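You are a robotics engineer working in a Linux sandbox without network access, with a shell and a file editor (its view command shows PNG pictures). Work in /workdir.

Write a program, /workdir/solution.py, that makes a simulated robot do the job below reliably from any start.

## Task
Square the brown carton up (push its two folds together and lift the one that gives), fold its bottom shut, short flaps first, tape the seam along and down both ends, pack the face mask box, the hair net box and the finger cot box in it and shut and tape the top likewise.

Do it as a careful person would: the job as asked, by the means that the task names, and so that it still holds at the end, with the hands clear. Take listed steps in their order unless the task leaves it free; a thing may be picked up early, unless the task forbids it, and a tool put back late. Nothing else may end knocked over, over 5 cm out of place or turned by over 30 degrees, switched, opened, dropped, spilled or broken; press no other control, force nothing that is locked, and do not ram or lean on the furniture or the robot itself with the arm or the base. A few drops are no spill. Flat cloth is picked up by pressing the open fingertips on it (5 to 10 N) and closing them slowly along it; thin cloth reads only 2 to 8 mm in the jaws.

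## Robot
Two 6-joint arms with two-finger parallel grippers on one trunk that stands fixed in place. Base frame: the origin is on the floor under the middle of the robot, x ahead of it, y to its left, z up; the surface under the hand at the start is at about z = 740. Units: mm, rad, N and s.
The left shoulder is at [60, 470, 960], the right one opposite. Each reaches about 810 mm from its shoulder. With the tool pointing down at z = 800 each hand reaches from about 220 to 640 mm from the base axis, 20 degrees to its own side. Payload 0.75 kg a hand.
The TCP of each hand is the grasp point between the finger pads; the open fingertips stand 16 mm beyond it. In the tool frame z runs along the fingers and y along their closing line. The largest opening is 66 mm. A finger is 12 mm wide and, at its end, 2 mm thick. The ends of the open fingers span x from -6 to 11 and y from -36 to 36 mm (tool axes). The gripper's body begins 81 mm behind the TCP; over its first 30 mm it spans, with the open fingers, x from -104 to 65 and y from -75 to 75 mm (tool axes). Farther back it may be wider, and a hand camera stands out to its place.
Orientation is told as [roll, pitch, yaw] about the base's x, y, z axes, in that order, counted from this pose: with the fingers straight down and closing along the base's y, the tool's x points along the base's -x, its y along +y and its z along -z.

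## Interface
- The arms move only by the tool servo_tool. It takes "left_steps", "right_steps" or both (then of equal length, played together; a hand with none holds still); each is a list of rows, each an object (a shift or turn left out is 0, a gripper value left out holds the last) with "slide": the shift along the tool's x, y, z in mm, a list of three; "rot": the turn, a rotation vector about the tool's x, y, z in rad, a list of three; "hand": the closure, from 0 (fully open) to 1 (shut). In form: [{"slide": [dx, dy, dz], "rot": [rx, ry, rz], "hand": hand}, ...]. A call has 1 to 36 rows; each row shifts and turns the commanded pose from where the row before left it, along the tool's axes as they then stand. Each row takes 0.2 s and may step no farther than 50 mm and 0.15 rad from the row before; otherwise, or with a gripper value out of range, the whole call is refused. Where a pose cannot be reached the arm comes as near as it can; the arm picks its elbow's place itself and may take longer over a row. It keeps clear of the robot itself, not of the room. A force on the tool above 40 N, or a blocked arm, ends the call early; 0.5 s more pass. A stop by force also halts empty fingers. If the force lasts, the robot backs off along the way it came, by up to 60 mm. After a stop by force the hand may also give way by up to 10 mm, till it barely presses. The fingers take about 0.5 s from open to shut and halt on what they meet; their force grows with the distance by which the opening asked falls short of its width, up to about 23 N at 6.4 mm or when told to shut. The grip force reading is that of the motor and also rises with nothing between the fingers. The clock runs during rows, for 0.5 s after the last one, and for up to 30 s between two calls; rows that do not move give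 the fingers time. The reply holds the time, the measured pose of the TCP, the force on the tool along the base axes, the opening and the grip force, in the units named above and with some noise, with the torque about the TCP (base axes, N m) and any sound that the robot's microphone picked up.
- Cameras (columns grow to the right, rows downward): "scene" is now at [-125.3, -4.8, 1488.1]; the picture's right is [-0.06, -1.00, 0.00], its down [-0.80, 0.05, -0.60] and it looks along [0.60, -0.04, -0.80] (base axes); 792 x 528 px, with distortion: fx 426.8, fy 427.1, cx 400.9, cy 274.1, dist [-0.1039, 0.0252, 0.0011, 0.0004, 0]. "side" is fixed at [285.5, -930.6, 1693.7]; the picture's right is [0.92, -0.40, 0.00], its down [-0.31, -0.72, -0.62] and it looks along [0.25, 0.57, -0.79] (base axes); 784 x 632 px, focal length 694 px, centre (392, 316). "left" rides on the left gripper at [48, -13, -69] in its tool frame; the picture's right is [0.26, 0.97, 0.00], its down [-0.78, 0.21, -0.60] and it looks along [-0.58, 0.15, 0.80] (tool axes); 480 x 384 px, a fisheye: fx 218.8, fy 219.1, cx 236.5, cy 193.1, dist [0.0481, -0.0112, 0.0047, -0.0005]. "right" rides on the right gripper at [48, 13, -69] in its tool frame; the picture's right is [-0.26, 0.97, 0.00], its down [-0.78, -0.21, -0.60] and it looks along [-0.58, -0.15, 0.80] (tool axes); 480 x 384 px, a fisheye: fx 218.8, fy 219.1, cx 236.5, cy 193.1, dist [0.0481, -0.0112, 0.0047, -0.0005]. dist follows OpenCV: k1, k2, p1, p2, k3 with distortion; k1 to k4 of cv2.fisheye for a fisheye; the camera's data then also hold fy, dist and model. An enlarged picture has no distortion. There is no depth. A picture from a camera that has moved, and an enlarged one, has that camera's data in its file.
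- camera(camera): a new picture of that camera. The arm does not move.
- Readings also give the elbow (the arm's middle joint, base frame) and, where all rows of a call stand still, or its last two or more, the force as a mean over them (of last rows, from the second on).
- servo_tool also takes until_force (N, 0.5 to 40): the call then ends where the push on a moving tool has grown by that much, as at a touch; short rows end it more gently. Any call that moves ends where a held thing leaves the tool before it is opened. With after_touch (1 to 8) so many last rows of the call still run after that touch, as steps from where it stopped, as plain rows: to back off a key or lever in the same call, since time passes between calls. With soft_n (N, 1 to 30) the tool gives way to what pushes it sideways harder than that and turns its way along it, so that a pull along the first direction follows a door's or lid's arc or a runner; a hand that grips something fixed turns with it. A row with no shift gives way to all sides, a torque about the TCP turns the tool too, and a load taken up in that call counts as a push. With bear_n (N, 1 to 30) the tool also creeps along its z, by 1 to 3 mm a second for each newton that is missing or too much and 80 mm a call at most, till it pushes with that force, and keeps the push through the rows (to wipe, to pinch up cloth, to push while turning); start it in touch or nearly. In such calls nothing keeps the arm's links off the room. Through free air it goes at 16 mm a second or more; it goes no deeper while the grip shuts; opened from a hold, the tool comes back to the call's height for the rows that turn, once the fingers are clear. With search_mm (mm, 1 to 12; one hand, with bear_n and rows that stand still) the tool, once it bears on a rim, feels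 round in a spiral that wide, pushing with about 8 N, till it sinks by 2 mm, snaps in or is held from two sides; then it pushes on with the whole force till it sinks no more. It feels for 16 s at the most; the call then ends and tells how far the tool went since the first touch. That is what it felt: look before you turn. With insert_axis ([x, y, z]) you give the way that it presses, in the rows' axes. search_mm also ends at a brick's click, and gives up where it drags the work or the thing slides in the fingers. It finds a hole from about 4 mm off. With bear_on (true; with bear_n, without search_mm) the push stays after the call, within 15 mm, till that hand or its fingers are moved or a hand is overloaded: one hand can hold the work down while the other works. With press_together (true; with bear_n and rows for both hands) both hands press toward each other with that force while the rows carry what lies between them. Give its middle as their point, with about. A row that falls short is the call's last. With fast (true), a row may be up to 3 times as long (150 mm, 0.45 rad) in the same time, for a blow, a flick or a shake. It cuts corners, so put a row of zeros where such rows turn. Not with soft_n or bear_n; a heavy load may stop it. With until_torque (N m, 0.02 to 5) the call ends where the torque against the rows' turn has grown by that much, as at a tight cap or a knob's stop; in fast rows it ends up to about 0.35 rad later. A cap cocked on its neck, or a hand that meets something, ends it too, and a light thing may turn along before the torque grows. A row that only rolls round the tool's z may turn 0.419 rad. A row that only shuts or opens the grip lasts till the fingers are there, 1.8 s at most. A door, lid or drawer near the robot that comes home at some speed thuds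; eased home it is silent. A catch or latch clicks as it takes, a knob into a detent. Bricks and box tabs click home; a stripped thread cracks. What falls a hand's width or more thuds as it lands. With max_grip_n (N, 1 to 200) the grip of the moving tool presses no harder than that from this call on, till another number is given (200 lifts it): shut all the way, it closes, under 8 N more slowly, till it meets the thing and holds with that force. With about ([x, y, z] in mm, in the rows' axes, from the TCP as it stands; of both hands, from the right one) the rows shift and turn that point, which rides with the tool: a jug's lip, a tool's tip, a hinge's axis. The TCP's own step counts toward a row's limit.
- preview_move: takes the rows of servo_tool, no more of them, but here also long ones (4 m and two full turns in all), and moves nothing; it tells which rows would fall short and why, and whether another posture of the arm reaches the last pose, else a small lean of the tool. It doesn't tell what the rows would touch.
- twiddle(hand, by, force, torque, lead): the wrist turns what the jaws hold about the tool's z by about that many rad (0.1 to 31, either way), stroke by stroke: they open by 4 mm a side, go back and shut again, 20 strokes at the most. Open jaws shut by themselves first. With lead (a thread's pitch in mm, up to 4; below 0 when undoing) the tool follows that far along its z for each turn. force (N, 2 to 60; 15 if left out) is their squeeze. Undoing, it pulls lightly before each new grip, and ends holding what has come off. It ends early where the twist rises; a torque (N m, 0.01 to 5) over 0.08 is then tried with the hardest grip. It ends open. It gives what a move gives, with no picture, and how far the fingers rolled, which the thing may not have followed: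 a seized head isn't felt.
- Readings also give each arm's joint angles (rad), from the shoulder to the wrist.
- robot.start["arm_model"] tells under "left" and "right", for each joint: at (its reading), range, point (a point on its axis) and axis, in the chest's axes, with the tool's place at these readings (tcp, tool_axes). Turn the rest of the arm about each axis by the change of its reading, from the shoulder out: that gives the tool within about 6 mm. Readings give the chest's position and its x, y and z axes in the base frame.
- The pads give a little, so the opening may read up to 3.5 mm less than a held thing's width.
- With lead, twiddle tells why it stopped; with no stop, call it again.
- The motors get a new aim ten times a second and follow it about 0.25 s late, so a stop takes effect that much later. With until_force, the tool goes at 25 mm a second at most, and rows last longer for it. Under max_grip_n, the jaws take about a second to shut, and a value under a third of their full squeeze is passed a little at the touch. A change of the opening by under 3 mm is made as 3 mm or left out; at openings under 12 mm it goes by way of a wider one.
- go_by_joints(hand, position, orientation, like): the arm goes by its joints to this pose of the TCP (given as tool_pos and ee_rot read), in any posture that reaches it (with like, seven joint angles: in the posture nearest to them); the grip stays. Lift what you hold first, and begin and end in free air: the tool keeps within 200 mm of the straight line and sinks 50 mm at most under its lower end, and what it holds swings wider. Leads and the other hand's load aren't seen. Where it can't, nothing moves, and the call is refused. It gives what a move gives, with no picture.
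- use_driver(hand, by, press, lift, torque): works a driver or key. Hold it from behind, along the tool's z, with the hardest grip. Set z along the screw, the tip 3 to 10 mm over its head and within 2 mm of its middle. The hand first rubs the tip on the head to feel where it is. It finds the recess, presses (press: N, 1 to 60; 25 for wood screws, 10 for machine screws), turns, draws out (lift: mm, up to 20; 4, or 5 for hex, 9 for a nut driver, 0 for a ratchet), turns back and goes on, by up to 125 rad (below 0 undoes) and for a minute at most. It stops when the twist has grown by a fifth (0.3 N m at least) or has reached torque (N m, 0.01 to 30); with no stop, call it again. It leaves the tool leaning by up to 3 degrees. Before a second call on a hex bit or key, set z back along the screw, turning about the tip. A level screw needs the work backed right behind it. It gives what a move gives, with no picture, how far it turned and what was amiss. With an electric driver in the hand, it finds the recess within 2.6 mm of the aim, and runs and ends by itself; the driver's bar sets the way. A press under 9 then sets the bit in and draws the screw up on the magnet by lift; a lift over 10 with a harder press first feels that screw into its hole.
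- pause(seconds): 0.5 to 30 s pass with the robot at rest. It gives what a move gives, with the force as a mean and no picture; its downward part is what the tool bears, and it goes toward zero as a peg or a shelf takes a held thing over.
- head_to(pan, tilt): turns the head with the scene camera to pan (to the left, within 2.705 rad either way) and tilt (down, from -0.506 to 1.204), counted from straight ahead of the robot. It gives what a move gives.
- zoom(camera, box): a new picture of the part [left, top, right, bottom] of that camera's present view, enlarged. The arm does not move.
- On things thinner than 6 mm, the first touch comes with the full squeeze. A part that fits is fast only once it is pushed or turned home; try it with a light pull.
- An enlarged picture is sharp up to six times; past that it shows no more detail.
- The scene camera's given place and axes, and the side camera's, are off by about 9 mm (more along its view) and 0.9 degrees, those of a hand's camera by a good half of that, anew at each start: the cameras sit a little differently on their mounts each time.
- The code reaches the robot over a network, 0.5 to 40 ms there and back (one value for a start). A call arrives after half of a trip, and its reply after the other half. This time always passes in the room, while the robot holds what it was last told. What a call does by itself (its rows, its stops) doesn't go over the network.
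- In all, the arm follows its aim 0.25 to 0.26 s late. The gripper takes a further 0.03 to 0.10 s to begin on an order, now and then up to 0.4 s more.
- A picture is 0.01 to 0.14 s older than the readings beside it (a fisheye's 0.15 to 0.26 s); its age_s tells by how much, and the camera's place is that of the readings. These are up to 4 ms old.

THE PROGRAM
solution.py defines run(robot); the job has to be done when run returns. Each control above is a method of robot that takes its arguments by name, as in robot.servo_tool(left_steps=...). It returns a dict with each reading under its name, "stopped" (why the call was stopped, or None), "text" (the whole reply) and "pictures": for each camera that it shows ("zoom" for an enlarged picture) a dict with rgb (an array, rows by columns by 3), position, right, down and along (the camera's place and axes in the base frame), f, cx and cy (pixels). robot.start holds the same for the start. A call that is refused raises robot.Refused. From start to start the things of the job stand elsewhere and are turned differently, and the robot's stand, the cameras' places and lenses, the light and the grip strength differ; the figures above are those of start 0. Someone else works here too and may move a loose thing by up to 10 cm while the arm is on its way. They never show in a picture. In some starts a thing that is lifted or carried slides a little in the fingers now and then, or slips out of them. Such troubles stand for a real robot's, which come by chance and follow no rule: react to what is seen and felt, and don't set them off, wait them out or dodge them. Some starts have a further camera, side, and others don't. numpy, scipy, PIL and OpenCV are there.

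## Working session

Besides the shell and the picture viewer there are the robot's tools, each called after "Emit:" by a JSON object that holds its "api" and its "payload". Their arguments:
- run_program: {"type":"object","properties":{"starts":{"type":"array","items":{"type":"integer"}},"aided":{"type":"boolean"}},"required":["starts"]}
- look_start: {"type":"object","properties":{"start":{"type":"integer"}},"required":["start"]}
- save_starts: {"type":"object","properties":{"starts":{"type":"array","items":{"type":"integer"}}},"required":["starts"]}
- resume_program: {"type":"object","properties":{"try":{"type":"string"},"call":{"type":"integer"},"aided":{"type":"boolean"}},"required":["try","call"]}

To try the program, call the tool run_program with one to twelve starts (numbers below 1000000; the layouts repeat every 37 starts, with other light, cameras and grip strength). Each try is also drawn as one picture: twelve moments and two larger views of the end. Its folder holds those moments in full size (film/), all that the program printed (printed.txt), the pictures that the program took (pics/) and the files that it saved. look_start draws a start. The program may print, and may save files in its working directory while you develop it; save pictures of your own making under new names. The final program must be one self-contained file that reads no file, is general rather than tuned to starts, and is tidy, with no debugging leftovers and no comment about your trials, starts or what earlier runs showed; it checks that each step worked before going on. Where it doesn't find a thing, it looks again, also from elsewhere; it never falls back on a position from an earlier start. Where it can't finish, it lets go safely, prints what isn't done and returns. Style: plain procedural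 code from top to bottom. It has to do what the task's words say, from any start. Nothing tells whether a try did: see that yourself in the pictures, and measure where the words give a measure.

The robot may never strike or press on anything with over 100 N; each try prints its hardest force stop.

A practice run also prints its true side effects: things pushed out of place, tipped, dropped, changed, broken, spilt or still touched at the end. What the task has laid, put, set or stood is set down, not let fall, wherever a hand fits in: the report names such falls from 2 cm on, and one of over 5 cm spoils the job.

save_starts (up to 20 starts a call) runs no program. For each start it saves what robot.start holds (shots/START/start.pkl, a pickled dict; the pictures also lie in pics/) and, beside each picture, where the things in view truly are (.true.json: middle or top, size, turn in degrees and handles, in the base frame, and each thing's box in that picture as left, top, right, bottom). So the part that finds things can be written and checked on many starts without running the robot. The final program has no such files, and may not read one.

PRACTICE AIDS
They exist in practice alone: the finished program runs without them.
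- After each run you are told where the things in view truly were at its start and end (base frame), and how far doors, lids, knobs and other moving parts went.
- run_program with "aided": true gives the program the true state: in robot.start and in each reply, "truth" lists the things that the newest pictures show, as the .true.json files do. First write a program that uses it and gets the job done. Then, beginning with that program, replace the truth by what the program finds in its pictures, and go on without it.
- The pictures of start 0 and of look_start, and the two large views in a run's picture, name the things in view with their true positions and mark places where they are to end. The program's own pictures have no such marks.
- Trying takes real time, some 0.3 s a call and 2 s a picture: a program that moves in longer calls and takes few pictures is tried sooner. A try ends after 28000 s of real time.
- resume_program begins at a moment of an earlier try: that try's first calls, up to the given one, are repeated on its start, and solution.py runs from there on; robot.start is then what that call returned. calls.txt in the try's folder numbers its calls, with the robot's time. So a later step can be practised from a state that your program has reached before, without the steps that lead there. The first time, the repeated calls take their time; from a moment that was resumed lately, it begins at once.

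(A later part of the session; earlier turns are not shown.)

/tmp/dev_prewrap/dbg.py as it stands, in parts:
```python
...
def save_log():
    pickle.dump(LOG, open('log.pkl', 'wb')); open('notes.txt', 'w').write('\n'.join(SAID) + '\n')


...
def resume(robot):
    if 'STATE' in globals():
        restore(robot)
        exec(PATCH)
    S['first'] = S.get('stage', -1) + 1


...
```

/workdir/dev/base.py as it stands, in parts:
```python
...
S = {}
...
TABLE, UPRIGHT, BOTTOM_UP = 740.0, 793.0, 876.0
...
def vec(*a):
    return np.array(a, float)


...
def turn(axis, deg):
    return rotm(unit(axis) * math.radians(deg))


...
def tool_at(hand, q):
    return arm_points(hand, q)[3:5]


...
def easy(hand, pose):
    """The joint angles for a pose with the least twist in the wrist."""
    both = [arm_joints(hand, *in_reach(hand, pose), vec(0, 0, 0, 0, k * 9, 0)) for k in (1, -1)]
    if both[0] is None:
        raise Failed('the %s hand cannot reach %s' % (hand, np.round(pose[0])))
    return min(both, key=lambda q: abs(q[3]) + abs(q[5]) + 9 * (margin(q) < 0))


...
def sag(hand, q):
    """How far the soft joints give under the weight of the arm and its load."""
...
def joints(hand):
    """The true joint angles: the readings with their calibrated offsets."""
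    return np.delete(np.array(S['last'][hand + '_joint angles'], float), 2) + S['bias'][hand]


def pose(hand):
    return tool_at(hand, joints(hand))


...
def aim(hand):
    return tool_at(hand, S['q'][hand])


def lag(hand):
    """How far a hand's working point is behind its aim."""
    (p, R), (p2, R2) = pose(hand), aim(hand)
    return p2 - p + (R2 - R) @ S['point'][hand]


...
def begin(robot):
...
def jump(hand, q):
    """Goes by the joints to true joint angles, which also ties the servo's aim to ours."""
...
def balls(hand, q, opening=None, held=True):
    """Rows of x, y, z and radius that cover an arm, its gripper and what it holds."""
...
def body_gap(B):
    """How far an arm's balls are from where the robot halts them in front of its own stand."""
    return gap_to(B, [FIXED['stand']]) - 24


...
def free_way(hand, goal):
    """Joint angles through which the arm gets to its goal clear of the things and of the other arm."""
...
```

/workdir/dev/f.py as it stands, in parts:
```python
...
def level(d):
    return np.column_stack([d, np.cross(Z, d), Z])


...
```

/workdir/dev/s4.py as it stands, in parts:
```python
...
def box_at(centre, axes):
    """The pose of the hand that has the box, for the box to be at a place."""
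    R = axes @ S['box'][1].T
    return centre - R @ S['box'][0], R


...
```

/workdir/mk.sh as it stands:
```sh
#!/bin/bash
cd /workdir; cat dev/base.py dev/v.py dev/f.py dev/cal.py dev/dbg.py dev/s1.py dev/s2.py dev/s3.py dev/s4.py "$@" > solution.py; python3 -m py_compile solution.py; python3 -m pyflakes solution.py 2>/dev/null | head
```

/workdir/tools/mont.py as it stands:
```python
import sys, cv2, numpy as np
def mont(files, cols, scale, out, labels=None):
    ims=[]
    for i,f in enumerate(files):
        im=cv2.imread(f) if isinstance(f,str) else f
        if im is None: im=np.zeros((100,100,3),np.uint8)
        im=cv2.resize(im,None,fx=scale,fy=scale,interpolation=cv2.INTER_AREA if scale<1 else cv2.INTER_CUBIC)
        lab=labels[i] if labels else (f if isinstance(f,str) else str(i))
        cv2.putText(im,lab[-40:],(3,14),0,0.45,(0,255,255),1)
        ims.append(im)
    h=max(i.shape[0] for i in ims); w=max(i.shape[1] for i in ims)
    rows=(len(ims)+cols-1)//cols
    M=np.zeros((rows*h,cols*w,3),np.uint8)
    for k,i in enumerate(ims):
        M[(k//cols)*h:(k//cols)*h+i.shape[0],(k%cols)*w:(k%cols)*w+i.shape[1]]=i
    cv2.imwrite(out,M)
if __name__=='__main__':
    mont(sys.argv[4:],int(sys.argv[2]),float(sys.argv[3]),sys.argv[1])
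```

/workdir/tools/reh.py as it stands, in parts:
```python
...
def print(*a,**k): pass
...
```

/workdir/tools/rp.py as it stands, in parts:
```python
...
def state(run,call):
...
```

Emit:
{"api": "run_program", "payload": {"starts": [160,161], "aided": true}}

```text
start 160: the program ran to its end; ended at 822 s after 525 calls; force stops 0; side effects: none; picture: runs/097_start160/film.png
truly, at the start (base frame, mm): face mask box middle [462.0, 65.0, 765.0], turned 110.0 degrees; brown carton inside top [506.0, -188.0, 828.0], turned -103.0 degrees; hair net box middle [544.0, 95.0, 763.0], turned 110.0 degrees; finger cot box middle [625.0, 125.0, 761.0], turned 110.0 degrees; brown carton back bottom flap middle [421.0, -343.0, 752.0], turned to 0.0 degrees (shut 90.0, open 0.0); brown carton front bottom flap middle [458.0, -177.0, 742.0], turned to 0.0 degrees (shut 90.0, open 0.0); brown carton right bottom flap middle [417.0, -378.0, 745.0], turned to -0.0 degrees (shut 90.0, open 0.0); brown carton left bottom flap middle [469.0, -144.0, 749.0], turned to 0.0 degrees (shut 90.0, open 0.0); brown carton back wall middle [512.0, -363.0, 752.0], turned to 178.0 degrees (shut 90.0, open 0.0); brown carton left wall middle [557.0, -163.0, 749.0], turned to 2.0 degrees (shut 90.0, open 0.0); brown carton back top flap middle [604.0, -384.0, 752.0], turned to 0.0 degrees (shut 90.0, open 0.0); brown carton front top flap middle [641.0, -218.0, 742.0], turned to 0.0 degrees (shut 90.0, open 0.0); brown carton left top flap middle [645.0, -183.0, 749.0], turned to 0.0 degrees (shut 90.0, open 0.0); order tray middle [544.0, 95.0, 745.0], turned 110.0 degrees; red tape gun middle [530.0, -577.0, 769.0], turned 26.0 degrees
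truly, at the end (base frame, mm): brown carton middle [455.0, -149.0, 792.0], turned -66.0 degrees; face mask box middle [414.0, 197.0, 761.0], turned 180.0 degrees; brown carton inside top [375.0, -184.0, 748.0], turned -66.0 degrees; hair net box middle [543.0, 98.0, 763.0], turned 109.0 degrees; finger cot box middle [624.0, 126.0, 761.0], turned 109.0 degrees; brown carton right top flap middle [426.0, -299.0, 882.0], turned to -0.0 degrees (shut 90.0, open 0.0); red tape gun middle [504.0, -580.0, 769.0], turned 2.0 degrees; brown carton back top flap middle [299.0, -225.0, 886.0], turned to 0.5 degrees (shut 90.0, open 0.0); brown carton right wall middle [426.0, -299.0, 792.0], turned to 87.7 degrees (shut 90.0, open 0.0); brown carton back wall middle [298.0, -225.0, 792.0], turned to 92.3 degrees (shut 90.0, open 0.0); brown carton right bottom flap middle [407.0, -260.0, 746.0], turned to 89.9 degrees (shut 90.0, open 0.0)
truly, parts that move: brown carton back bottom flap turns from 90 (shut) to 0 (open) degrees: 0 at the start, -2.2 to 90.3 on the way, 90.1 at the end; brown carton front bottom flap turns from 90 (shut) to 0 (open) degrees: 0 at the start, -1.6 to 90.3 on the way, 90.1 at the end; brown carton right bottom flap turns from 90 (shut) to 0 (open) degrees: -0 at the start, -0 to 113 on the way, 89.9 at the end; brown carton left bottom flap turns from 90 (shut) to 0 (open) degrees: 0 at the start, 0 to 106.2 on the way, 89.9 at the end; brown carton back wall turns from 90 (shut) to 0 (open) degrees: 178 at the start, 62.8 to 178 on the way, 92.3 at the end; brown carton left wall turns from 90 (shut) to 0 (open) degrees: 2 at the start, 2 to 117.2 on the way, 87.7 at the end; brown carton back top flap turns from 90 (shut) to 0 (open) degrees: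 0 at the start, 0 to 3.5 on the way, 0.5 at the end; brown carton front top flap turns from 90 (shut) to 0 (open) degrees: 0 at the start, -1.2 to 2.9 on the way, 1.2 at the end
Once more, because a move was refused: it found no way there; nothing moved
Once more, because a move was refused: it found no way there; nothing moved
Once more, because a move was refused: it found no way there; nothing moved
Once more, because a move was refused: it found no way there; nothing moved
Once more, because a move was refused: it found no way there; nothing moved
Stopped, because a move was refused: it found no way there; nothing moved
Not done: packing the face mask box, packing the hair net box, packing the finger cot box, folding its top shut, taping its top, taking the hands away

start 161: the program ran to its end; ended at 1276 s after 795 calls; force stops 0; side effects: none; picture: runs/097_start161/film.png
truly, at the start (base frame, mm): face mask box middle [474.0, 146.0, 765.0], turned -100.0 degrees; brown carton inside top [412.0, -187.0, 828.0], turned -69.0 degrees; hair net box middle [387.0, 162.0, 763.0], turned -100.0 degrees; finger cot box middle [303.0, 178.0, 761.0], turned -100.0 degrees; brown carton left bottom flap middle [357.0, -171.0, 749.0], turned to 0.0 degrees (shut 90.0, open 0.0); brown carton front bottom flap middle [367.0, -205.0, 742.0], turned to 0.0 degrees (shut 90.0, open 0.0); brown carton left wall middle [441.0, -138.0, 749.0], turned to 2.0 degrees (shut 90.0, open 0.0); order tray middle [387.0, 162.0, 745.0], turned -100.0 degrees; brown carton left top flap middle [525.0, -105.0, 749.0], turned to 0.0 degrees (shut 90.0, open 0.0); brown carton front top flap middle [541.0, -137.0, 742.0], turned to 0.0 degrees (shut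 90.0, open 0.0); brown carton back bottom flap middle [429.0, -363.0, 752.0], turned to 0.0 degrees (shut 90.0, open 0.0); brown carton back wall middle [516.0, -329.0, 752.0], turned to 178.0 degrees (shut 90.0, open 0.0); brown carton right bottom flap middle [445.0, -395.0, 745.0], turned to -0.0 degrees (shut 90.0, open 0.0); brown carton right wall middle [529.0, -362.0, 745.0], turned to 2.0 degrees (shut 90.0, open 0.0); brown carton back top flap middle [603.0, -295.0, 752.0], turned to 0.0 degrees (shut 90.0, open 0.0); brown carton right top flap middle [613.0, -329.0, 745.0], turned to -0.0 degrees (shut 90.0, open 0.0)
truly, at the end (base frame, mm): brown carton middle [450.0, -154.0, 792.0], turned -68.0 degrees; face mask box middle [353.0, -137.0, 768.0], turned -67.0 degrees; brown carton inside top [370.0, -187.0, 748.0], turned -68.0 degrees; hair net box middle [354.0, -137.0, 808.0], turned -68.0 degrees; finger cot box middle [395.0, -244.0, 764.0], turned 113.0 degrees; red tape gun middle [395.0, -569.0, 769.0], turned 2.0 degrees; brown carton right top flap middle [399.0, -264.0, 839.0], turned to 89.9 degrees (shut 90.0, open 0.0); brown carton right wall middle [417.0, -303.0, 792.0], turned to 87.7 degrees (shut 90.0, open 0.0); brown carton back top flap middle [332.0, -210.0, 843.0], turned to 90.2 degrees (shut 90.0, open 0.0); brown carton back wall middle [292.0, -226.0, 792.0], turned to 92.3 degrees (shut 90.0, open 0.0); brown carton right bottom flap middle [399.0, -264.0, 745.0], turned to 89.7 degrees (shut 90.0, open 0.0)
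truly, parts that move: brown carton left bottom flap turns from 90 (shut) to 0 (open) degrees: 0 at the start, 0 to 97 on the way, 89.7 at the end; brown carton front bottom flap turns from 90 (shut) to 0 (open) degrees: 0 at the start, -1.7 to 90.3 on the way, 90 at the end; brown carton left wall turns from 90 (shut) to 0 (open) degrees: 2 at the start, 2 to 114.8 on the way, 87.7 at the end; brown carton left top flap turns from 90 (shut) to 0 (open) degrees: 0 at the start, 0 to 93.3 on the way, 89.9 at the end; brown carton front top flap turns from 90 (shut) to 0 (open) degrees: 0 at the start, -2.1 to 90.3 on the way, 90.2 at the end; brown carton back bottom flap turns from 90 (shut) to 0 (open) degrees: 0 at the start, -1.6 to 90.3 on the way, 90 at the end; brown carton back wall turns from 90 (shut) to 0 (open) degrees: 178 at the start, 65.2 to 178 on the way, 92.3 at the end; brown carton right bottom flap turns from 90 (shut) to 0 (open) degrees: -0 at the start, -0 to 113.5 on the way, 89.7 at the end
Once more, because the carton does not open
The carton is packed and taped shut.
```

```bash
cd /workdir; tail -32 runs/097_start160/notes.txt | cut -c1-260; cat tools/jl.py; cat tools/rp.py; sed -n 1,60p tools/res.py
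```

```text
423 MARK 5
431 SEEN carton [367 -199 -63 87 90 90 90 91] bad0.10 d0.5 c[367 -192 876] yaw-62 sh88 B-/90/90/90 T-/-0/1/-
roll left 0 -0.11
roll right 0 0.69
440 near c[367 -191 877] yaw-62 sh88 B90/90/90/90 T1/-0/1/1 | l p[302 -74 855] e[-1 1 3] r0.3 F[-4 8 4] w0 | r p[433 -327 846] e[1 -4 -2] r0.9 F[7 -4 -4] w60
441 pinch c[366 -193 877] yaw-60 sh88 B90/90/90/90 T1/-0/1/0 | l p[299 -76 855] e[-4 -2 2] r0.5 F[-7 12 2] w0 | r p[433 -327 846] e[1 -3 -1] r1.1 F[8 -8 -3] w60
442 up c[365 -192 933] yaw-60 sh88 B90/90/90/90 T1/-0/1/0
445 rolled 5 c[374 -187 882] yaw-66 sh88 B90/90/90/90 T1/-0/1/0 | l p[317 -68 908] e[1 1 -7] r1.1 F[-4 6 -4] w0 | r p[434 -326 912] e[0 -5 -3] r0.6 F[9 -10 -3] w60
447 low c[376 -187 795] yaw-66 sh88 B90/90/90/90 T1/-0/1/0 | l p[319 -68 818] e[3 1 2] r0.4 F[-7 14 4] w0 | r p[436 -325 822] e[2 -3 6] r0.8 F[0 -9 8] w60
449 free c[377 -187 792] yaw-66 sh88 B90/90/90/90 T1/-0/1/0
449 MARK 6
459 SEEN carton [378 -194 -67 92 2 1 0 2] bad0.03 d0.4 c[377 -187 792] yaw-66 sh88 B-/90/-/- T-/-0/-/0
461 SEEN hair net box [549 89 -72 4 0 0] bad0.02 d0.8 err[6. -9.]
463 SEEN finger cot box [632 116 108 5 0 0] bad0.02 d1.0 err[8. -10.]
465 SEEN face mask box [465 62 -72 4 0 0] bad0.07 d0.8 err[5. -7.]
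grips [-9. 0.1 -9. 1. -9. 1. -9. 1. ]
grips [-9. 0.1 -9. 1. -9. 1. -9. 1. ]
469 SEEN face mask box left [465 61 -72 3 0 0] bad0.10 d0.9 err[5. -8.]
aside [0. 0. 0.]
477 gripped b[462 70 765] in[-6 -1 16] c[377 -187 792] yaw-66 sh8 F[-3 2 2] w51
478 lifted b[460 72 840] in[-6 -1 17] c[377 -187 792] yaw-66 sh8 F[4 -2 -5] w51
479 AGAIN a move was refused: it found no way there; nothing moved
483 SEEN carton [378 -194 -67 92 2 1 0 2] bad0.03 d0.4 c[377 -187 792] yaw-66 sh88 B90/-/90/90 T1/-0/1/0
484 AGAIN a move was refused: it found no way there; nothing moved
488 SEEN carton [378 -194 -67 92 1 1 0 2] bad0.04 d0.4 c[377 -187 792] yaw-66 sh88 B90/-/90/90 T1/-0/1/0
489 AGAIN a move was refused: it found no way there; nothing moved
493 SEEN carton [378 -194 -67 92 2 1 0 2] bad0.03 d0.4 c[377 -187 792] yaw-66 sh88 B90/-/90/90 T1/-0/1/0
494 AGAIN a move was refused: it found no way there; nothing moved
498 SEEN carton [378 -194 -67 92 2 1 0 2] bad0.04 d0.4 c[377 -187 792] yaw-66 sh88 B90/-/90/90 T1/-0/1/0
499 AGAIN a move was refused: it found no way there; nothing moved
503 SEEN carton [378 -194 -67 92 2 1 0 2] bad0.03 d0.4 c[377 -187 792] yaw-66 sh88 B90/-/90/90 T1/-0/1/0
504 FAILED a move was refused: it found no way there; nothing moved
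"""jl.py RUN first last hand: joints per call"""
import sys,pickle,glob,numpy as np
np.set_printoptions(suppress=True,precision=2,linewidth=200)
run=glob.glob('/workdir/runs/'+sys.argv[1]+'*')[0]; a,b,h=int(sys.argv[2]),int(sys.argv[3]),sys.argv[4]
C={int(l.split()[0]):l.split()[-1] for l in open(run+'/calls.txt')}
for l in pickle.load(open(run+'/log.pkl','rb')):
    r=l[0]; s=pickle.loads(l[2]); n=s['n']
    if a<=n<=b and 'left_tool_pos' in r:
        print(n,C.get(n),'q',np.delete(r[h+'_joint angles'],2),'aim',s['q'][h],'p',np.round(r[h+'_tool_pos']),'F',np.round(r[h+'_wrist_force']),'w',r[h+'_grip_width'],[x[x.find('(row'):][:200] for x in r['text'].split('\n') if 'out of reach' in x] or '')
"""offline replay of pictures: exec this, then load(run, call) -> developed picture, with S as it was"""
import pickle,glob,json,os,sys,time
src=''.join(open('/workdir/dev/%s.py'%f).read() for f in ('base','v','f','cal','dbg','s1','s2','s3','s4')); exec(src)
exec(open('/workdir/tools/mont.py').read().split("if __name__")[0])
np.set_printoptions(suppress=True,linewidth=200,precision=2)
log_reply=lambda r:None
LOGS={}
def rundir(run): return glob.glob('/workdir/runs/'+run)[0] if glob.glob('/workdir/runs/'+run) else glob.glob('/workdir/runs/'+run+'*')[0]
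def state(run,call):
    d=rundir(run)
    if d not in LOGS: LOGS[d]=[(l[0],pickle.loads(l[2])) for l in pickle.load(open(d+'/log.pkl','rb'))]
    for r,s in LOGS[d]:
        if 'left_tool_pos' in r: last=r
        if 'truth' in r: tr=r['truth']
        if s['n']==call: break
    S.clear(); S.update(pickle.loads(pickle.dumps(s))); S['last']=last
    try: S['truth']=tr
    except NameError: pass
    return d
def rawpic(d,call):
    C=[int(l.split()[0]) for l in open(d+'/calls.txt') if l.split()[-1] in ('zoom','camera')]; f=sorted(glob.glob(d+'/pics/*.png'),key=lambda f:int(f.split('/')[-1].split('_')[0]))[C.index(call)-len(C)]; p=json.load(open(f[:-3]+'json')); p['rgb']=cv2.imread(f)[:,:,::-1].copy()
    for k in ('position','right','down','along'): p[k]=np.array(p[k],float)
    return f.split('_')[-1][:-4],p
class One:
    def __init__(s,k,p): s.r={'pictures':{k:p}}
    def zoom(s,**k): return s.r
    def camera(s,**k): return s.r
def load(run,call):
    d=state(run,call); k,p=rawpic(d,call); S['robot']=One(k,p)
    return look(WHOLE_TABLE) if k=='zoom' else hand_look(k)
def show(ims,cols=3,w=560,names=None):
    mont([cv2.resize(i,(w,int(w*i.shape[0]/i.shape[1])),interpolation=cv2.INTER_AREA) for i in ims],cols,1,'/workdir/view/m.png',names or ['']*len(ims))
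import sys,pickle,base64,subprocess,glob
run,call=sys.argv[1],int(sys.argv[2])
run=glob.glob('/workdir/runs/'+run+'*')[0]
L=pickle.load(open(run+'/log.pkl','rb'))
st=None
for i,l in enumerate(L):
    s=pickle.loads(l[2]) if len(l)>2 else {'aim':l[1],'n':i+1}
    if 'left_tool_pos' in l[0]: last=l[0]
    if s['n']==call: st=s; break
subprocess.run(['/workdir/mk.sh']+sys.argv[3:])
open('/workdir/solution.py','a').write('\nSTATE = %r\nLAST = %r\n'%(base64.b64encode(pickle.dumps(st)),base64.b64encode(pickle.dumps(last))))
print(run.split('/')[-1],call)
subprocess.run(['python3','/workdir/tools/dry.py',sys.argv[1],sys.argv[2]])
```

```bash
cd /workdir; grep -n "MARK 1" -B12 -A40 runs/097_start161/notes.txt | cut -c1-240
```

```text
28-153 SEEN carton [433 -224 279 0] bad0.02 d0.3 c[431 -224 749] yaw-80 sh2 B-/0/-/0 T-/0/-/-
29-153 CAL 30 / 30 rms0.41 scene [-10.4 10.9 9.5 0.2 0.7 -0.5] L [0. 0.2 -0.3 1.5 -2.8 -1.4] R [-0.3 -0.3 -0.1 -0. 0.1 0.4]
30-155 SEEN tape gun [447 -557 2] bad0.22 d0.5 err[3. -0.]
31-157 SEEN face mask box [482 146 79 3 0 0] bad0.01 d0.6 err[8. -0.]
32-159 SEEN hair net box [395 163 79 3 0 0] bad0.02 d0.6 err[8. 1.]
33-161 SEEN finger cot box [310 179 79 3 0 0] bad0.02 d0.6 err[7. 1.]
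34-162 SEEN tray [392 164 79] bad0.30 d1.9
35-163 PLAN work [375 -195 -65] cost0.01 [1 1 1]
36-165 SEEN carton [434 -225 279 0] bad0.02 d0.3 c[431 -224 749] yaw-80 sh2 B-/0/-/0 T-/0/-/-
37-165 PLAN square [430 -225 -80 65] cost0.15 [1 1 1 1 1 1 1 1]
38-PLAN gap 23 bend 0.21
39-165 PLAN gun [440 -580 0] cost0.02 [1. 1. 1. 1.]
40:165 MARK 1
41-167 SEEN carton [434 -225 279 0] bad0.02 d0.3 c[431 -224 749] yaw-80 sh2 B-/0/-/0 T-/0/-/-
42-167 PLAN square [430 -225 -80 65] cost0.15 [1 1 1 1 1 1 1 1]
43-PLAN gap 23 bend 0.21
44-169 SEEN carton [434 -225 279 0] bad0.02 d0.3 c[431 -224 749] yaw-80 sh2 B-/0/-/0 T-/0/-/-
45-173 SEEN carton [434 -224 279 0] bad0.02 d0.4 c[430 -224 747] yaw-80 sh2 B0/0/-/0 T0/0/-/0
46-176 touch 2.4 c[430 -224 747] yaw-80 sh2 B0/0/-/0 T0/0/-/0
47-183 pressed z10.0 c[422 -184 747] yaw-80 sh2 B0/0/0/0 T0/0/0/0 | l p[377 -43 767] e[-23 -30 12] r3.9 F[-2 2 0] w0 | r p[456 -360 774] e[-9 37 2] r3.9 F[0 0 2] w66
48-184 lifted c[422 -183 747] yaw-81 sh2 B0/0/0/0 T0/0/0/0 | l p[378 -43 768] e[-22 -31 12] r4.0 F[-2 2 0] w0 | r p[454 -359 788] e[-11 38 -2] r4.2 F[1 0 -3] w66
49-186 AGAIN the carton does not open
50-192 SEEN carton [425 -181 278 0] bad0.03 d0.3 c[421 -180 748] yaw-81 sh2 B-/0/-/0 T-/-/-/-
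51-192 PLAN square [430 -225 -80 65] cost0.17 [1 1 1 1 1 1 1 1]
52-PLAN gap 23 bend 0.21
53-195 SEEN carton [426 -180 278 0] bad0.03 d0.4 c[421 -180 747] yaw-81 sh2 B0/0/0/0 T0/0/0/0
54-205 SEEN carton [428 -223 284 0] bad0.02 d0.4 c[425 -222 749] yaw-76 sh2 B-/0/-/0 T-/-/-/-
55-205 PLAN square [430 -225 -80 65] cost0.16 [1 1 1 1 1 1 1 1]
56-PLAN gap 23 bend 0.21
57-209 SEEN carton [428 -223 284 0] bad0.02 d0.5 c[424 -222 747] yaw-76 sh2 B0/0/0/0 T0/0/0/0
58-221 SEEN carton [431 -224 279 0] bad0.03 d0.3 c[427 -223 748] yaw-80 sh2 B-/0/-/0 T-/0/-/-
59-221 PLAN square [430 -225 -80 65] cost0.15 [1 1 1 1 1 1 1 1]
60-PLAN gap 23 bend 0.21
61-223 SEEN carton [431 -224 279 0] bad0.02 d0.3 c[427 -223 748] yaw-80 sh2 B-/0/-/0 T-/0/-/-
62-227 SEEN carton [431 -224 279 0] bad0.02 d0.4 c[427 -223 747] yaw-80 sh2 B0/0/-/0 T0/0/-/0
63-230 touch 2.4 c[427 -223 747] yaw-80 sh2 B0/0/-/0 T0/0/-/0
64-236 pressed z8.1 c[426 -220 747] yaw-80 sh2 B0/0/-0/0 T0/0/0/0 | l p[395 -14 757] e[-2 -3 2] r0.7 F[-8 24 3] w0 | r p[462 -394 772] e[0 2 0] r0.3 F[5 -18 2] w66
65-237 lifted c[424 -221 754] yaw-81 sh7 B0/0/-0/0 T0/0/0/0 | l p[395 -15 758] e[-2 -4 2] r0.9 F[-7 22 1] w0 | r p[458 -395 787] e[-3 2 -3] r0.9 F[2 -17 -2] w66
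66-238 arc 20 2 c[424 -219 771] yaw-81 sh19 B0/0/-0/0 T0/0/0/0 | l p[395 -16 759] e[-2 -5 2] r0.9 F[-4 13 0] w0 | r p[457 -389 820] e[-3 -3 -6] r0.8 F[2 -11 -2] w66
67-239 arc 35 5 c[422 -209 791] yaw-81 sh33 B0/0/-0/0 T0/0/0/0 | l p[394 -15 757] e[-2 -4 1] r0.7 F[-1 7 0] w0 | r p[454 -370 861] e[-2 -4 -5] r0.8 F[1 -8 -1] w66
68-240 arc 60 15 c[425 -209 816] yaw-81 sh53 B0/0/0/0 T0/0/0/0 | l p[402 -34 755] e[1 4 0] r0.4 F[-4 8 3] w0 | r p[452 -349 911] e[-1 -7 -5] r1.0 F[0 -2 -3] w66
69-241 arc 75 17 c[429 -223 824] yaw-81 sh69 B0/0/-0/0 T0/0/0/0 | l p[407 -65 752] e[1 5 -1] r0.7 F[-4 8 3] w0 | r p[452 -344 927] e[1 -8 -5] r1.0 F[1 -2 -2] w66
70-242 arc 93 14 c[425 -198 829] yaw-81 sh88 B0/0/0/0 T0/0/0/0 | l p[406 -67 750] e[1 2 -2] r0.4 F[3 -4 0] w0 | r p[444 -291 937] e[1 -7 -1] r0.7 F[-5 -4 2] w66
71-245 over c[421 -177 826] yaw-81 sh102 B0/0/-/0 T0/0/0/0
72-246 over c[419 -160 821] yaw-81 sh115 B0/0/-/0 T0/0/0/0
73-247 over c[423 -192 829] yaw-81 sh92 B0/0/-/0 T0/0/0/0
74-254 locked c[441 -195 829] yaw-89 sh88 B80/0/0/-2 T0/0/0/0 | l p[373 -141 852] e[15 8 2] r1.5 F[-5 8 3] w0 | r p[443 -291 937] e[1 -10 -1] r1.0 F[4 -2 11] w66
75-257 free c[439 -190 829] yaw-90 sh86 B39/0/-0/-1 T0/0/-/0
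76-257 MARK 2
77-265 SEEN carton [443 -190 -91 86 42] bad0.01 d0.3 c[439 -190 828] yaw-90 sh86 B-/0/-/-1 T-/0/-/0
78-roll left 1 1.00
79-roll right 3 1.00
80-274 near c[439 -189 829] yaw-90 sh86 B39/0/-0/-1 T0/0/0/0 | l p[443 -53 874] e[1 1 4] r0.4 F[-4 3 2] w60 | r p[441 -334 869] e[0 -2 -2] r0.3 F[4 -1 -5] w60
--
239-673 nip c[374 -191 793] yaw-66 sh88 B90/90/90/90 T89/110/45/0 | l p[365 -66 888] e[-2 -1 -3] r0.6 F[-2 1 -1] w3
240-675 out c[374 -192 792] yaw-66 sh88 B90/90/90/90 T89/84/41/-0
241-676 rolled c[374 -191 793] yaw-66 sh88 B90/90/90/90 T89/88/74/-0 | l p[349 -73 860] e[0 0 2] r0.7 F[-1 4 2] w3
242-683 on c[375 -191 792] yaw-66 sh88 B90/90/90/90 T89/88/77/-0 | r p[411 -178 876] e[1 2 5] r0.9 F[1 1 11] w40
243-686 down c[373 -192 792] yaw-66 sh88 B90/90/90/90 T90/90/90/-0 | r p[408 -180 862] e[0 1 0] r0.3 F[1 0 17] w40
244-693 swing 12 6.5 lag -0 c[373 -192 792] yaw-66 sh88 B90/90/90/90 T90/90/90/12
245-695 swing 30 8.1 lag 1 c[373 -192 792] yaw-66 sh88 B90/90/90/90 T90/90/90/30
246-696 swing 50 7.0 lag -5 c[373 -192 792] yaw-66 sh88 B90/90/90/90 T90/90/90/54
247-697 swing 70 6.2 lag -3 c[373 -192 792] yaw-66 sh88 B90/90/90/90 T90/90/90/73
248-698 swing 86 5.9 lag -1 c[373 -192 792] yaw-66 sh88 B90/90/90/90 T90/90/90/88
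249-699 straddle c[373 -192 792] yaw-66 sh88 B90/90/90/90 T90/90/90/90 | l p[349 -108 859] e[3 3 1] r0.5 F[-1 -2 18] w59
250-700 away c[373 -192 792] yaw-66 sh88 B90/90/90/90 T90/90/90/90
251:702 MARK 10
252-705 SEEN carton [376 -191 -67 92 90 90 91 90] bad0.03 d0.4 c[373 -192 792] yaw-66 sh88 B90/90/90/90 T90/90/90/90
253-707 SEEN tape gun [425 -577 0] bad0.20 d0.6
254-709 SEEN tape gun right [425 -579 0] bad0.40 d0.7 err[3. -2.]
255-714 gripped c[373 -192 792] yaw-66 sh88 B90/90/90/90 T90/90/90/90 | r p[314 -605 777] e[-1 1 -1] r0.2 F[1 -1 3] w22
256-717 hard c[373 -192 792] yaw-66 sh88 B90/90/90/90 T90/90/90/90 | r p[457 -605 1021] e[2 1 -3] r0.4 F[5 -2 -3] w22
257-718 GUN [-133 -29 -1 -47 0 -1] bad0.17 true th-47 psi-1 sp[-131 -30 -3] rollerr[2 0 -2]
258-721 GUN [-135 -28 -4 -47 0 0] bad0.22 true th-47 psi-0 sp[-132 -27 -3] rollerr[3 2 1]
259-722 -40 30 > -34 4 30 th-47 psi-0 c 0 -3
260-[rip]
261-723 -40 4 > -44 5 16 th-48 psi1 c 0 -3
262-[rip, rip, rip, rip, rip]
263-[rip]
264-725 85 4 > 80 2 16 th-48 psi2 c 0 -3
265-[snap]
266-728 GUN [-135 -27 -5 -47 0 0] bad0.31 true th-47 psi-0 sp[-132 -28 -3] rollerr[3 0 3]
267-732 brace c[373 -192 792] yaw-66 sh88 B90/90/90/90 T90/90/90/90 | l p[406 -80 860] e[-2 1 1] r0.1 F[-3 3 21] w24
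268-735 -150 -33 > -154 -2 -29 th-47 psi0 c 0 -3
269-[rip]
270-736 -124 -33 > -142 -4 -42 th-47 psi7 c 0 -3
271-[rip, rip]
272-[rip]
273-738 -124 3 > -137 -3 5 th-47 psi7 c 0 -3
274-742 -104 37 > -111 -1 39 th-47 psi1 c 0 -3
275-[rip]
276-743 -104 11 > -106 -2 15 th-48 psi1 c 0 -3
277-[rip, rip, rip, rip]
278-[rip, rip, rip]
279-746 118 11 > 112 -3 14 th-48 psi1 c 0 -3
280-754 backing c[373 -192 792] yaw-66 sh88 B90/90/90/90 T90/90/90/90 | l p[323 -65 827] e[1 1 3] r0.5 F[-1 4 2] w64
281-755 GUN [-140 -25 -2 -47 0 0] bad0.32 true th-47 psi-1 sp[-135 -24 -3] rollerr[5 2 -2]
282-758 159 -6 > 165 8 -11 th-47 psi-1 c 0 -3
283-[rip]
284-759 133 -6 > 138 3 -13 th-48 psi-2 c -3 -4
285-[rip, rip]
286-[snap, rip]
287-761 133 -42 > 138 4 -51 th-47 psi-3 c -4 -5
288-[snap]
289-766 GUN [-137 -27 -4 -49 -1 0] bad0.16 true th-47 psi-2 sp[-134 -31 -3] rollerr[4 1 -4]
290-768 nose c[371 -190 792] yaw-68 sh88 B90/-/90/90 T90/90/90/90 | r p[502 -584 994] e[0 1 2] r0.5 F[1 0 -1] w22
291-770 laid c[371 -190 792] yaw-68 sh88 B90/-/90/90 T90/90/90/90 | r p[310 -592 775] e[0 -2 4] r0.4 F[-7 1 12] w22
292-776 SEEN tape gun [431 -558 2] bad0.24 d0.6
293-782 SEEN carton [374 -189 -68 92 90 90 90 90] bad0.09 d0.3 c[371 -190 792] yaw-68 sh88 B-/90/-/- T-/90/-/90
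294-783 TAPE 128 128 141 163 177 194 213 231 247 259 278 295 311 326 340 354 372 min 126
295-787 TAPE 340 340 336 333 327 318 315 309 303 300 293 289 285 277 274 274 277 280 279 280 283 min 274
296-789 TAPE 523 523 525 523 521 519 521 522 524 523 520 516 515 514 513 512 512 512 515 517 516 min 512
297:789 MARK 11
```

```bash
cd /workdir; python3 tools/jl.py 097_start160 474 490 left; python3 tools/jl.py 097_start160 478 480 right; cat > /tmp/a.py <<'EOF'
exec(open('/workdir/tools/rp.py').read())
state('097_start160',478)
centre, axes = vec(375, np.clip(S['things']['carton'][0][1] + 240, 20, 70), 965), turn(X, 18) @ level(Y)
goal=easy('left',box_at(centre,axes))
print('from',S['q']['left'],'goal',goal, 'bias',S['bias']['left'])
nodes=[S['q']['left']]+free_way('left',goal)
for a,b in zip(nodes,nodes[1:]):
    print('leg',a,b)
    straight=[q for q in np.linspace(a,b,60) if abs(q[4])<0.2]
    if straight:
        for q in np.linspace(straight[0], straight[-1], int(np.abs(straight[-1] - straight[0]).max() / 0.7) + 2):
            o=q-S['bias']['left']-sag('left',q)
            print('   ',q,o,tool_at('left',o)[0],'body',body_gap(balls('left',q)[:-3]))
EOF
python3 /tmp/a.py
```

```text
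474 servo_tool q [ 0.58  0.63  1.81 -1.42 -0.47  0.92] aim [ 0.59  0.63  1.81 -1.41 -0.52  0.94] p [465.  99. 810.] F [-1.  1.  1.] w 65.6 
475 servo_tool q [ 0.58  0.74  1.8  -1.27 -0.49  0.74] aim [ 0.59  0.75  1.79 -1.25 -0.54  0.75] p [464. 100. 766.] F [-3.  3.  4.] w 65.6 
476 servo_tool q [ 0.58  0.74  1.79 -1.27 -0.49  0.73] aim [ 0.59  0.75  1.79 -1.25 -0.54  0.75] p [464. 100. 764.] F [-4.  2.  3.] w 65.6 
477 servo_tool q [ 0.58  0.75  1.78 -1.28 -0.49  0.74] aim [ 0.59  0.75  1.79 -1.25 -0.54  0.75] p [465.  98. 766.] F [-3.  2.  2.] w 51.0 
478 servo_tool q [ 0.58  0.55  1.81 -1.59 -0.46  1.1 ] aim [ 0.59  0.55  1.81 -1.56 -0.51  1.11] p [466. 100. 843.] F [ 4. -2. -5.] w 51.0 
479 servo_tool q [ 0.61  0.49  1.77 -1.13 -0.15  0.61] aim [ 0.62  0.49  1.76 -1.09 -0.19  0.62] p [525. 116. 886.] F [ 2.  0. -2.] w 51.0 
480 servo_tool q [ 0.61  0.49  1.77 -1.13 -0.14  0.61] aim [ 0.62  0.49  1.76 -1.09 -0.19  0.62] p [526. 115. 887.] F [ 2.  0. -2.] w 51.0 
481 servo_tool q [ 0.61  0.49  1.77 -1.13 -0.14  0.61] aim [ 0.62  0.49  1.76 -1.09 -0.19  0.62] p [526. 115. 888.] F [ 2. -0. -3.] w 51.0 
484 servo_tool q [ 0.61  0.49  1.77 -1.13 -0.14  0.61] aim [ 0.62  0.49  1.76 -1.09 -0.19  0.62] p [526. 115. 888.] F [ 3. -0. -3.] w 51.0 
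485 servo_tool q [ 0.61  0.49  1.77 -1.12 -0.14  0.61] aim [ 0.62  0.49  1.76 -1.09 -0.19  0.62] p [526. 115. 889.] F [ 1.  0. -2.] w 51.0 
486 servo_tool q [ 0.61  0.49  1.77 -1.12 -0.14  0.61] aim [ 0.62  0.49  1.76 -1.09 -0.19  0.62] p [526. 114. 889.] F [ 2.  1. -3.] w 51.0 
489 servo_tool q [ 0.61  0.49  1.77 -1.12 -0.14  0.61] aim [ 0.62  0.49  1.76 -1.09 -0.19  0.62] p [526. 114. 889.] F [ 2.  0. -2.] w 51.0 
490 servo_tool q [ 0.61  0.49  1.77 -1.12 -0.14  0.61] aim [ 0.62  0.49  1.76 -1.09 -0.19  0.62] p [527. 114. 890.] F [ 2. -0. -2.] w 51.0 
478 servo_tool q [-0.32 -0.21  1.75  0.08  1.59 -0.01] aim [-0.31 -0.21  1.74  0.    1.6  -0.  ] p [ 348. -548. 1076.] F [-0.  0. -0.] w 65.6 
479 servo_tool q [-0.32 -0.21  1.75  0.08  1.59 -0.01] aim [-0.31 -0.21  1.74  0.    1.6  -0.  ] p [ 348. -548. 1077.] F [-0.  1. -0.] w 65.6 
480 servo_tool q [-0.32 -0.21  1.75  0.08  1.59 -0.01] aim [-0.31 -0.21  1.74  0.    1.6  -0.  ] p [ 348. -548. 1077.] F [-0.  0. -0.] w 65.6 
from [ 0.59  0.55  1.81 -1.56 -0.51  1.11] goal [ 0.74  0.28  1.59  0.55  0.92 -1.1 ] bias [ 0.01  0.01 -0.    0.02 -0.05  0.02]
leg [ 0.59  0.55  1.81 -1.56 -0.51  1.11] [ 0.74  0.28  1.59  0.55  0.92 -1.1 ]
    [ 0.62  0.49  1.76 -1.09 -0.19  0.62] [ 0.61  0.47  1.76 -1.11 -0.15  0.6 ] [529.18 109.52 909.29] body 223.0784326106156
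    [ 0.66  0.42  1.7  -0.52  0.2   0.02] [ 0.65  0.39  1.7  -0.54  0.24  0.  ] [534.87 138.37 933.34] body 242.86773073622493
```

```bash
cd /workdir; cat > /tmp/b.py <<'EOF'
exec(open('/workdir/tools/rp.py').read())
import sys
def tips(h):
    p,R=pose(h); return min((p + R @ vec(x, y, 16))[2] for x in (-3.5, 8.5) for y in (-2, 2)) - TABLE
def tipa(h):
    p,R=aim(h); return min((p + R @ vec(x, y, 16))[2] for x in (-3.5, 8.5) for y in (-2, 2)) - TABLE
for n in list(range(176,185))+list(range(230,238)):
    state('097_start161',n)
    print(n,'tip z',round(tips('left'),1),'aim',round(tipa('left'),1),'lag',lag('left').round(1),'F',np.round(S['last']['left_wrist_force']),'push',S['push']['left'].round(1))
EOF
python3 /tmp/b.py; grep -n "def square_up" -A75 dev/s1.py
```

```text
176 tip z 47.2 aim 44.2 lag [-0.5  1.7 -3. ] F [0. 0. 1.] push [0. 0. 0.]
177 tip z 28.2 aim 24.2 lag [ 0.2  2.4 -4.1] F [-0. -1.  2.] push [0. 0. 0.]
178 tip z 6.3 aim 4.2 lag [ 0.3 -0.1 -2.1] F [-3.  4.  2.] push [0. 0. 0.]
179 tip z 0.3 aim 0.2 lag [ 0.6 -1.4 -0.2] F [-4.  5.  3.] push [-0. -0. -2.]
180 tip z -0.1 aim 0.2 lag [-0.1 -2.1  0.3] F [-4.  6.  2.] push [-0. -0. -2.]
181 tip z -0.7 aim 0.2 lag [ 0.  -2.3  0.9] F [-4.  6.  2.] push [-0. -0. -2.]
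182 tip z -0.1 aim 0.2 lag [ 0.1 -1.3  0.3] F [-4.  5.  1.] push [-0. -0. -2.]
183 tip z 11.9 aim 0.2 lag [ 22.6  31.2 -11.8] F [-2.  2.  0.] push [  2.9 -17.8  -2. ]
184 tip z 12.6 aim 0.2 lag [ 22.2  31.8 -12.5] F [-2.  2.  0.] push [  2.9 -17.8  -2. ]
230 tip z 47.5 aim 44.2 lag [-0.6  0.8 -3.4] F [-3.  3.  1.] push [0. 0. 0.]
231 tip z 28.6 aim 24.2 lag [ 0.   2.2 -4.5] F [-0. -2.  2.] push [0. 0. 0.]
232 tip z 7.3 aim 4.2 lag [ 0.5  0.9 -3.1] F [-4.  4.  2.] push [0. 0. 0.]
233 tip z -0.3 aim 0.2 lag [-0.5 -1.3  0.5] F [-3.  6.  2.] push [-0. -0. -2.]
234 tip z -0.8 aim 0.2 lag [-0.7 -2.8  1. ] F [-4.  5.  2.] push [-0. -0. -2.]
235 tip z -1.1 aim 0.2 lag [-0.9 -2.8  1.3] F [-4.  5.  2.] push [-0. -0. -2.]
236 tip z 1.7 aim 0.2 lag [ 1.5  2.6 -1.6] F [-8. 24.  3.] push [  3.4 -20.7  -2. ]
237 tip z 2.3 aim 0.2 lag [ 2.   3.9 -2.2] F [-7. 22.  1.] push [  3.4 -20.7  -2. ]
187:def square_up(shift, height, newtons):
188-    """Pushes the folds together, lifts the right one till the tube stands square, and keeps hold of it there."""
189-    def hover(c, e):
190-        for h in HANDS:
191-            enter(h, squaring_poses(h, c - e * 205, e, shift), grip=0)
192-
193-    def stop(s, z, deg=24):
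194-        return stopping(fold, e, s, z, deg)
195-
196-    def hook(s, z):
197-        return hooking(fold, e, s, z + lift)
198-
199-    def strut(deg, newtons):
200-        return {'left': e * (newtons * cos(deg) + 1) - Z * 2, 'right': -newtons * (e * cos(deg) + Z * sin(deg))}
201-
202-    def check(most):
203-        if abs((lag('left') - lag('right')) @ e - snug) > most:
204-            back = [shifted(hook(s, 28), lag('left') * (-1, -1, 0)) for s in (412, 440)]
205-            move([aim('left')], back, step=12, push={h: NOTHING for h in HANDS})
206-            move([shifted(aim('left'), Z * 60 - e * 10)], [shifted(aim('right'), Z * 60)])
207-            raise Failed('the carton does not open')
208-
209-    c, e = hovering(find_flat(), find_flat, hover)
210-    fold = c - e * 205
211-    lift = touch_table('right', hooking(fold, e, 428, 0, 0)); note('touch %.1f' % lift)
212-    move([stop(-14, 25)], [hook(424, 35)], grip={'right': 66})
213-    move([stop(-12, 5)], [hook(422, 15)], step=8)
214-    move([stop(-10, 1)], [hook(420, height)], step=3, rest=1, push={'left': -Z * 2})
215-    move([stop(0, 1)], [hook(412, height)], step=3, rest=1)
216-    z = height
217-    for _ in range(8):
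218-        high = z - lag('right')[2] - height
219-        if abs(high) < 0.8:
220-            break
221-        z -= np.clip(high * 0.7, -1.5, 1.5)
222-        go('right', hook(412, z), rest=1)
223-    move([stop(0, 1)], [hook(410, z)], rest=2, push=strut(0, newtons)); note('pressed z%.1f' % (z - lag('right')[2]), HANDS)
224-    snug = np.clip((lag('left') - lag('right')) @ e, -10, 10)
225-    move([stop(0, 1)], [hook(410, 26)], step=4, rest=2); note('lifted', HANDS)
226-    last = vec(7, 0, 24)
227-    for *now, newtons in ((20, 0, 24, 13), (35, 0, 24, 9), (60, shift - 35, 28, 2), (75, shift, 39, 2), (93, shift, 45, 2)):
228-        check(22 + now[0] / 6)
229-        way = np.linspace(last, now, 4)[1:]
230-        move([stop(s - 2 * (d > 35), 1.5, t) for d, s, t in way], [hook(s + 240 + 170 * cos(d), 4.5 + 170 * sin(d)) for d, s, t in way],
231-             step=10, push=strut(now[0], newtons))
232-        last = now; note('arc %d %.0f' % (now[0], (lag('left') - lag('right')) @ e - snug), HANDS)
233-    go('right', aim('right'), rest=1, push=strut(93, 13)['right'])
234-    go('left', *[stop(shift - s, z, deg) for s, z, deg in ((16, 3, 38), (28, 8, 32), (28, 50, 40), (60, 100, 40))], step=20, push=NOTHING)
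235-    for angles, newtons in (((105,), 6), ((112, 118), 3), ((105, 94), 4)):
236-        go('right', *[hook(shift + 240 + 170 * cos(d), 4.5 + 170 * sin(d)) for d in angles], step=10, push=-Z * newtons - e); note('over')
237-    go('right', aim('right'), rest=1, push=-Z * 14)
238-    return fold + e * (shift + 120) + Z * 88.5, e
239-
240-
241-def creasing(c, e, deg, off):
242-    """The left hand's pose with its fingertips off the lying tube's left bottom flap, when that is folded in by deg."""
243-    a = np.cross(Z, e)
244-    out, swing = -e * cos(deg) - a * sin(deg), np.interp(deg, (0, 45, 90), (0, 10, 35))
245-    return tip(c - e * 121.75 - a * 47 + (e * sin(deg) - a * cos(deg)) * 68 + out * off + Z * 15,
246-               lean(-e * cos(swing) - a * sin(swing), 75))
247-
248-
249-def creasing_poses(c, e):
250-    return [creasing(c, e, *s) for s in ((0, 40), (45, 4), (90, 4))]
251-
252-
253-def lock_square(c, e):
254-    """Creases the left bottom flap of the lying tube inward, which keeps the tube from falling flat again."""
255-    a = np.cross(Z, e)
256-    S['things']['carton'], S['place']['carton'] = upright(c, e, (128, 137, 90)), vec(*c[:2], azimuth(e))
257-    enter('left', creasing_poses(c, e))
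258-    go('left', creasing(c, e, 0, 15))
259-    go('left', *[creasing(c, e, d, 4) for d in (0, 15, 30, 45)], step=15, push=(e + a) * 2.5)
260-    go('left', *[creasing(c, e, d, 4) for d in (60, 75, 90)], step=12, rest=2, push=a * 4.5); note('locked', HANDS)
261-    go('left', *[creasing(c, e, d, 10) for d in (70, 50, 25, 0)], creasing(c, e, 0, 40), step=25, push=NOTHING)
262-    go('right', shifted(aim('right'), Z * 30), step=8, push=NOTHING)
```

```bash
cd /workdir; cat > /tmp/t.py <<'EOF'

def run(robot):
    begin(robot); resume(robot)
    def attempt(tag, q):
        try:
            jump('left', q); print(tag, 'ok', joints('left').round(2), pose('left')[0].round()); return True
        except Failed as why:
            print(tag, why); return False
    q0 = S['q']['left'].copy(); q1 = vec(0.66, 0.42, 1.7, -0.52, 0.2, 0.02); goal = vec(0.74, 0.28, 1.59, 0.55, 0.92, -1.1)
    attempt('same', joints('left'))
    attempt('q1', q1)
    for name, q in (('back', q0 + vec(0, 0, 0, 0, -0.1, 0)), ('up', q0 + vec(0, -0.1, 0, 0, 0, 0)), ('third', q0 + (q1 - q0) / 3), ('q1 up', q1 + vec(0, -0.1, 0, 0, 0, 0)),
                    ('q1 more', q1 + (q1 - q0) * 0.3), ('goal', goal)):
        if attempt(name, q):
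            if not attempt('  return', q0):
                break
    save_log()
EOF
python3 tools/res.py 097_start160 479 dev/t1.py /tmp/t.py 2>&1 | tail -12 | cut -c1-200
```

```text
dry ok 14 calls 10 s
097_start160 479
```

Emit:
{"api": "resume_program", "payload": {"try": "097_start160", "call": 479, "aided": true}}

```text
start 160: the program ran to its end; ended at 784 s after 11 calls; force stops 0; side effects: box masks is still touched; box masks does not stay where it was left; picture: runs/098_start160/film.png
truly, at the start (base frame, mm): face mask box middle [462.0, 65.0, 765.0], turned 110.0 degrees; brown carton inside top [506.0, -188.0, 828.0], turned -103.0 degrees; hair net box middle [544.0, 95.0, 763.0], turned 110.0 degrees; finger cot box middle [625.0, 125.0, 761.0], turned 110.0 degrees; brown carton back bottom flap middle [421.0, -343.0, 752.0], turned to 0.0 degrees (shut 90.0, open 0.0); brown carton front bottom flap middle [458.0, -177.0, 742.0], turned to 0.0 degrees (shut 90.0, open 0.0); brown carton right bottom flap middle [417.0, -378.0, 745.0], turned to -0.0 degrees (shut 90.0, open 0.0); brown carton left bottom flap middle [469.0, -144.0, 749.0], turned to 0.0 degrees (shut 90.0, open 0.0); brown carton back wall middle [512.0, -363.0, 752.0], turned to 178.0 degrees (shut 90.0, open 0.0); brown carton left wall middle [557.0, -163.0, 749.0], turned to 2.0 degrees (shut 90.0, open 0.0); brown carton back top flap middle [604.0, -384.0, 752.0], turned to 0.0 degrees (shut 90.0, open 0.0); brown carton front top flap middle [641.0, -218.0, 742.0], turned to 0.0 degrees (shut 90.0, open 0.0); brown carton left top flap middle [645.0, -183.0, 749.0], turned to 0.0 degrees (shut 90.0, open 0.0); order tray middle [544.0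, 95.0, 745.0], turned 110.0 degrees; red tape gun middle [530.0, -577.0, 769.0], turned 26.0 degrees
truly, at the end (base frame, mm): brown carton middle [455.0, -149.0, 792.0], turned -66.0 degrees; face mask box middle [532.0, 83.0, 904.0], turned 121.0 degrees; brown carton inside top [375.0, -184.0, 748.0], turned -66.0 degrees; hair net box middle [543.0, 98.0, 763.0], turned 109.0 degrees; finger cot box middle [624.0, 126.0, 761.0], turned 109.0 degrees; order tray middle [543.0, 98.0, 745.0], turned 109.0 degrees; brown carton front top flap middle [454.0, -150.0, 886.0], turned to 1.2 degrees (shut 90.0, open 0.0); brown carton left top flap middle [328.0, -76.0, 882.0], turned to 1.3 degrees (shut 90.0, open 0.0); brown carton left wall middle [328.0, -76.0, 792.0], turned to 87.7 degrees (shut 90.0, open 0.0); brown carton left bottom flap middle [346.0, -114.0, 746.0], turned to 89.9 degrees (shut 90.0, open 0.0); brown carton right top flap middle [426.0, -299.0, 882.0], turned to -0.0 degrees (shut 90.0, open 0.0); brown carton front bottom flap middle [415.0, -167.0, 742.0], turned to 90.1 degrees (shut 90.0, open 0.0); red tape gun middle [504.0, -580.0, 769.0], turned 2.0 degrees; brown carton back top flap middle [299.0, -225.0, 886.0], turned to 0.5 degrees (shut 90.0, open 0.0); brown carton right wall middle [426.0, -299.0, 792.0], turned to 87.7 degrees (shut 90.0, open 0.0); brown carton back bottom flap middle [338.0, -208.0, 742.0], turned to 90.1 degrees (shut 90.0, open 0.0)
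truly, parts that move: brown carton back bottom flap turns from 90 (shut) to 0 (open) degrees: 0 at the start, -2.2 to 90.3 on the way, 90.1 at the end; brown carton front bottom flap turns from 90 (shut) to 0 (open) degrees: 0 at the start, -1.6 to 90.3 on the way, 90.1 at the end; brown carton right bottom flap turns from 90 (shut) to 0 (open) degrees: -0 at the start, -0 to 113 on the way, 89.9 at the end; brown carton left bottom flap turns from 90 (shut) to 0 (open) degrees: 0 at the start, 0 to 106.2 on the way, 89.9 at the end; brown carton back wall turns from 90 (shut) to 0 (open) degrees: 178 at the start, 62.8 to 178 on the way, 92.3 at the end; brown carton left wall turns from 90 (shut) to 0 (open) degrees: 2 at the start, 2 to 117.2 on the way, 87.7 at the end; brown carton back top flap turns from 90 (shut) to 0 (open) degrees: 0 at the start, 0 to 3.5 on the way, 0.5 at the end; brown carton front top flap turns from 90 (shut) to 0 (open) degrees: 0 at the start, -1.2 to 2.9 on the way, 1.2 at the end
same ok [ 0.62  0.5   1.77 -1.1  -0.2   0.62] [518. 100. 892.]
q1 a move was refused: it found no way there; nothing moved
back ok [ 0.62  0.5   1.77 -1.12 -0.29  0.65] [511.  87. 899.]
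  return ok [ 0.62  0.5   1.77 -1.1  -0.2   0.62] [519. 101. 892.]
up ok [ 0.62  0.41  1.77 -1.13 -0.2   0.66] [521.  99. 945.]
  return ok [ 0.62  0.48  1.77 -1.07 -0.19  0.6 ] [521. 101. 904.]
third ok [ 0.63  0.48  1.75 -1.01 -0.07  0.53] [530. 114. 898.]
  return ok [ 0.63  0.48  1.75 -1.11 -0.19  0.64] [520.  95. 906.]
q1 up a move was refused: it found no way there; nothing moved
q1 more a move was refused: it found no way there; nothing moved
goal a move was refused: it found no way there; nothing moved
```

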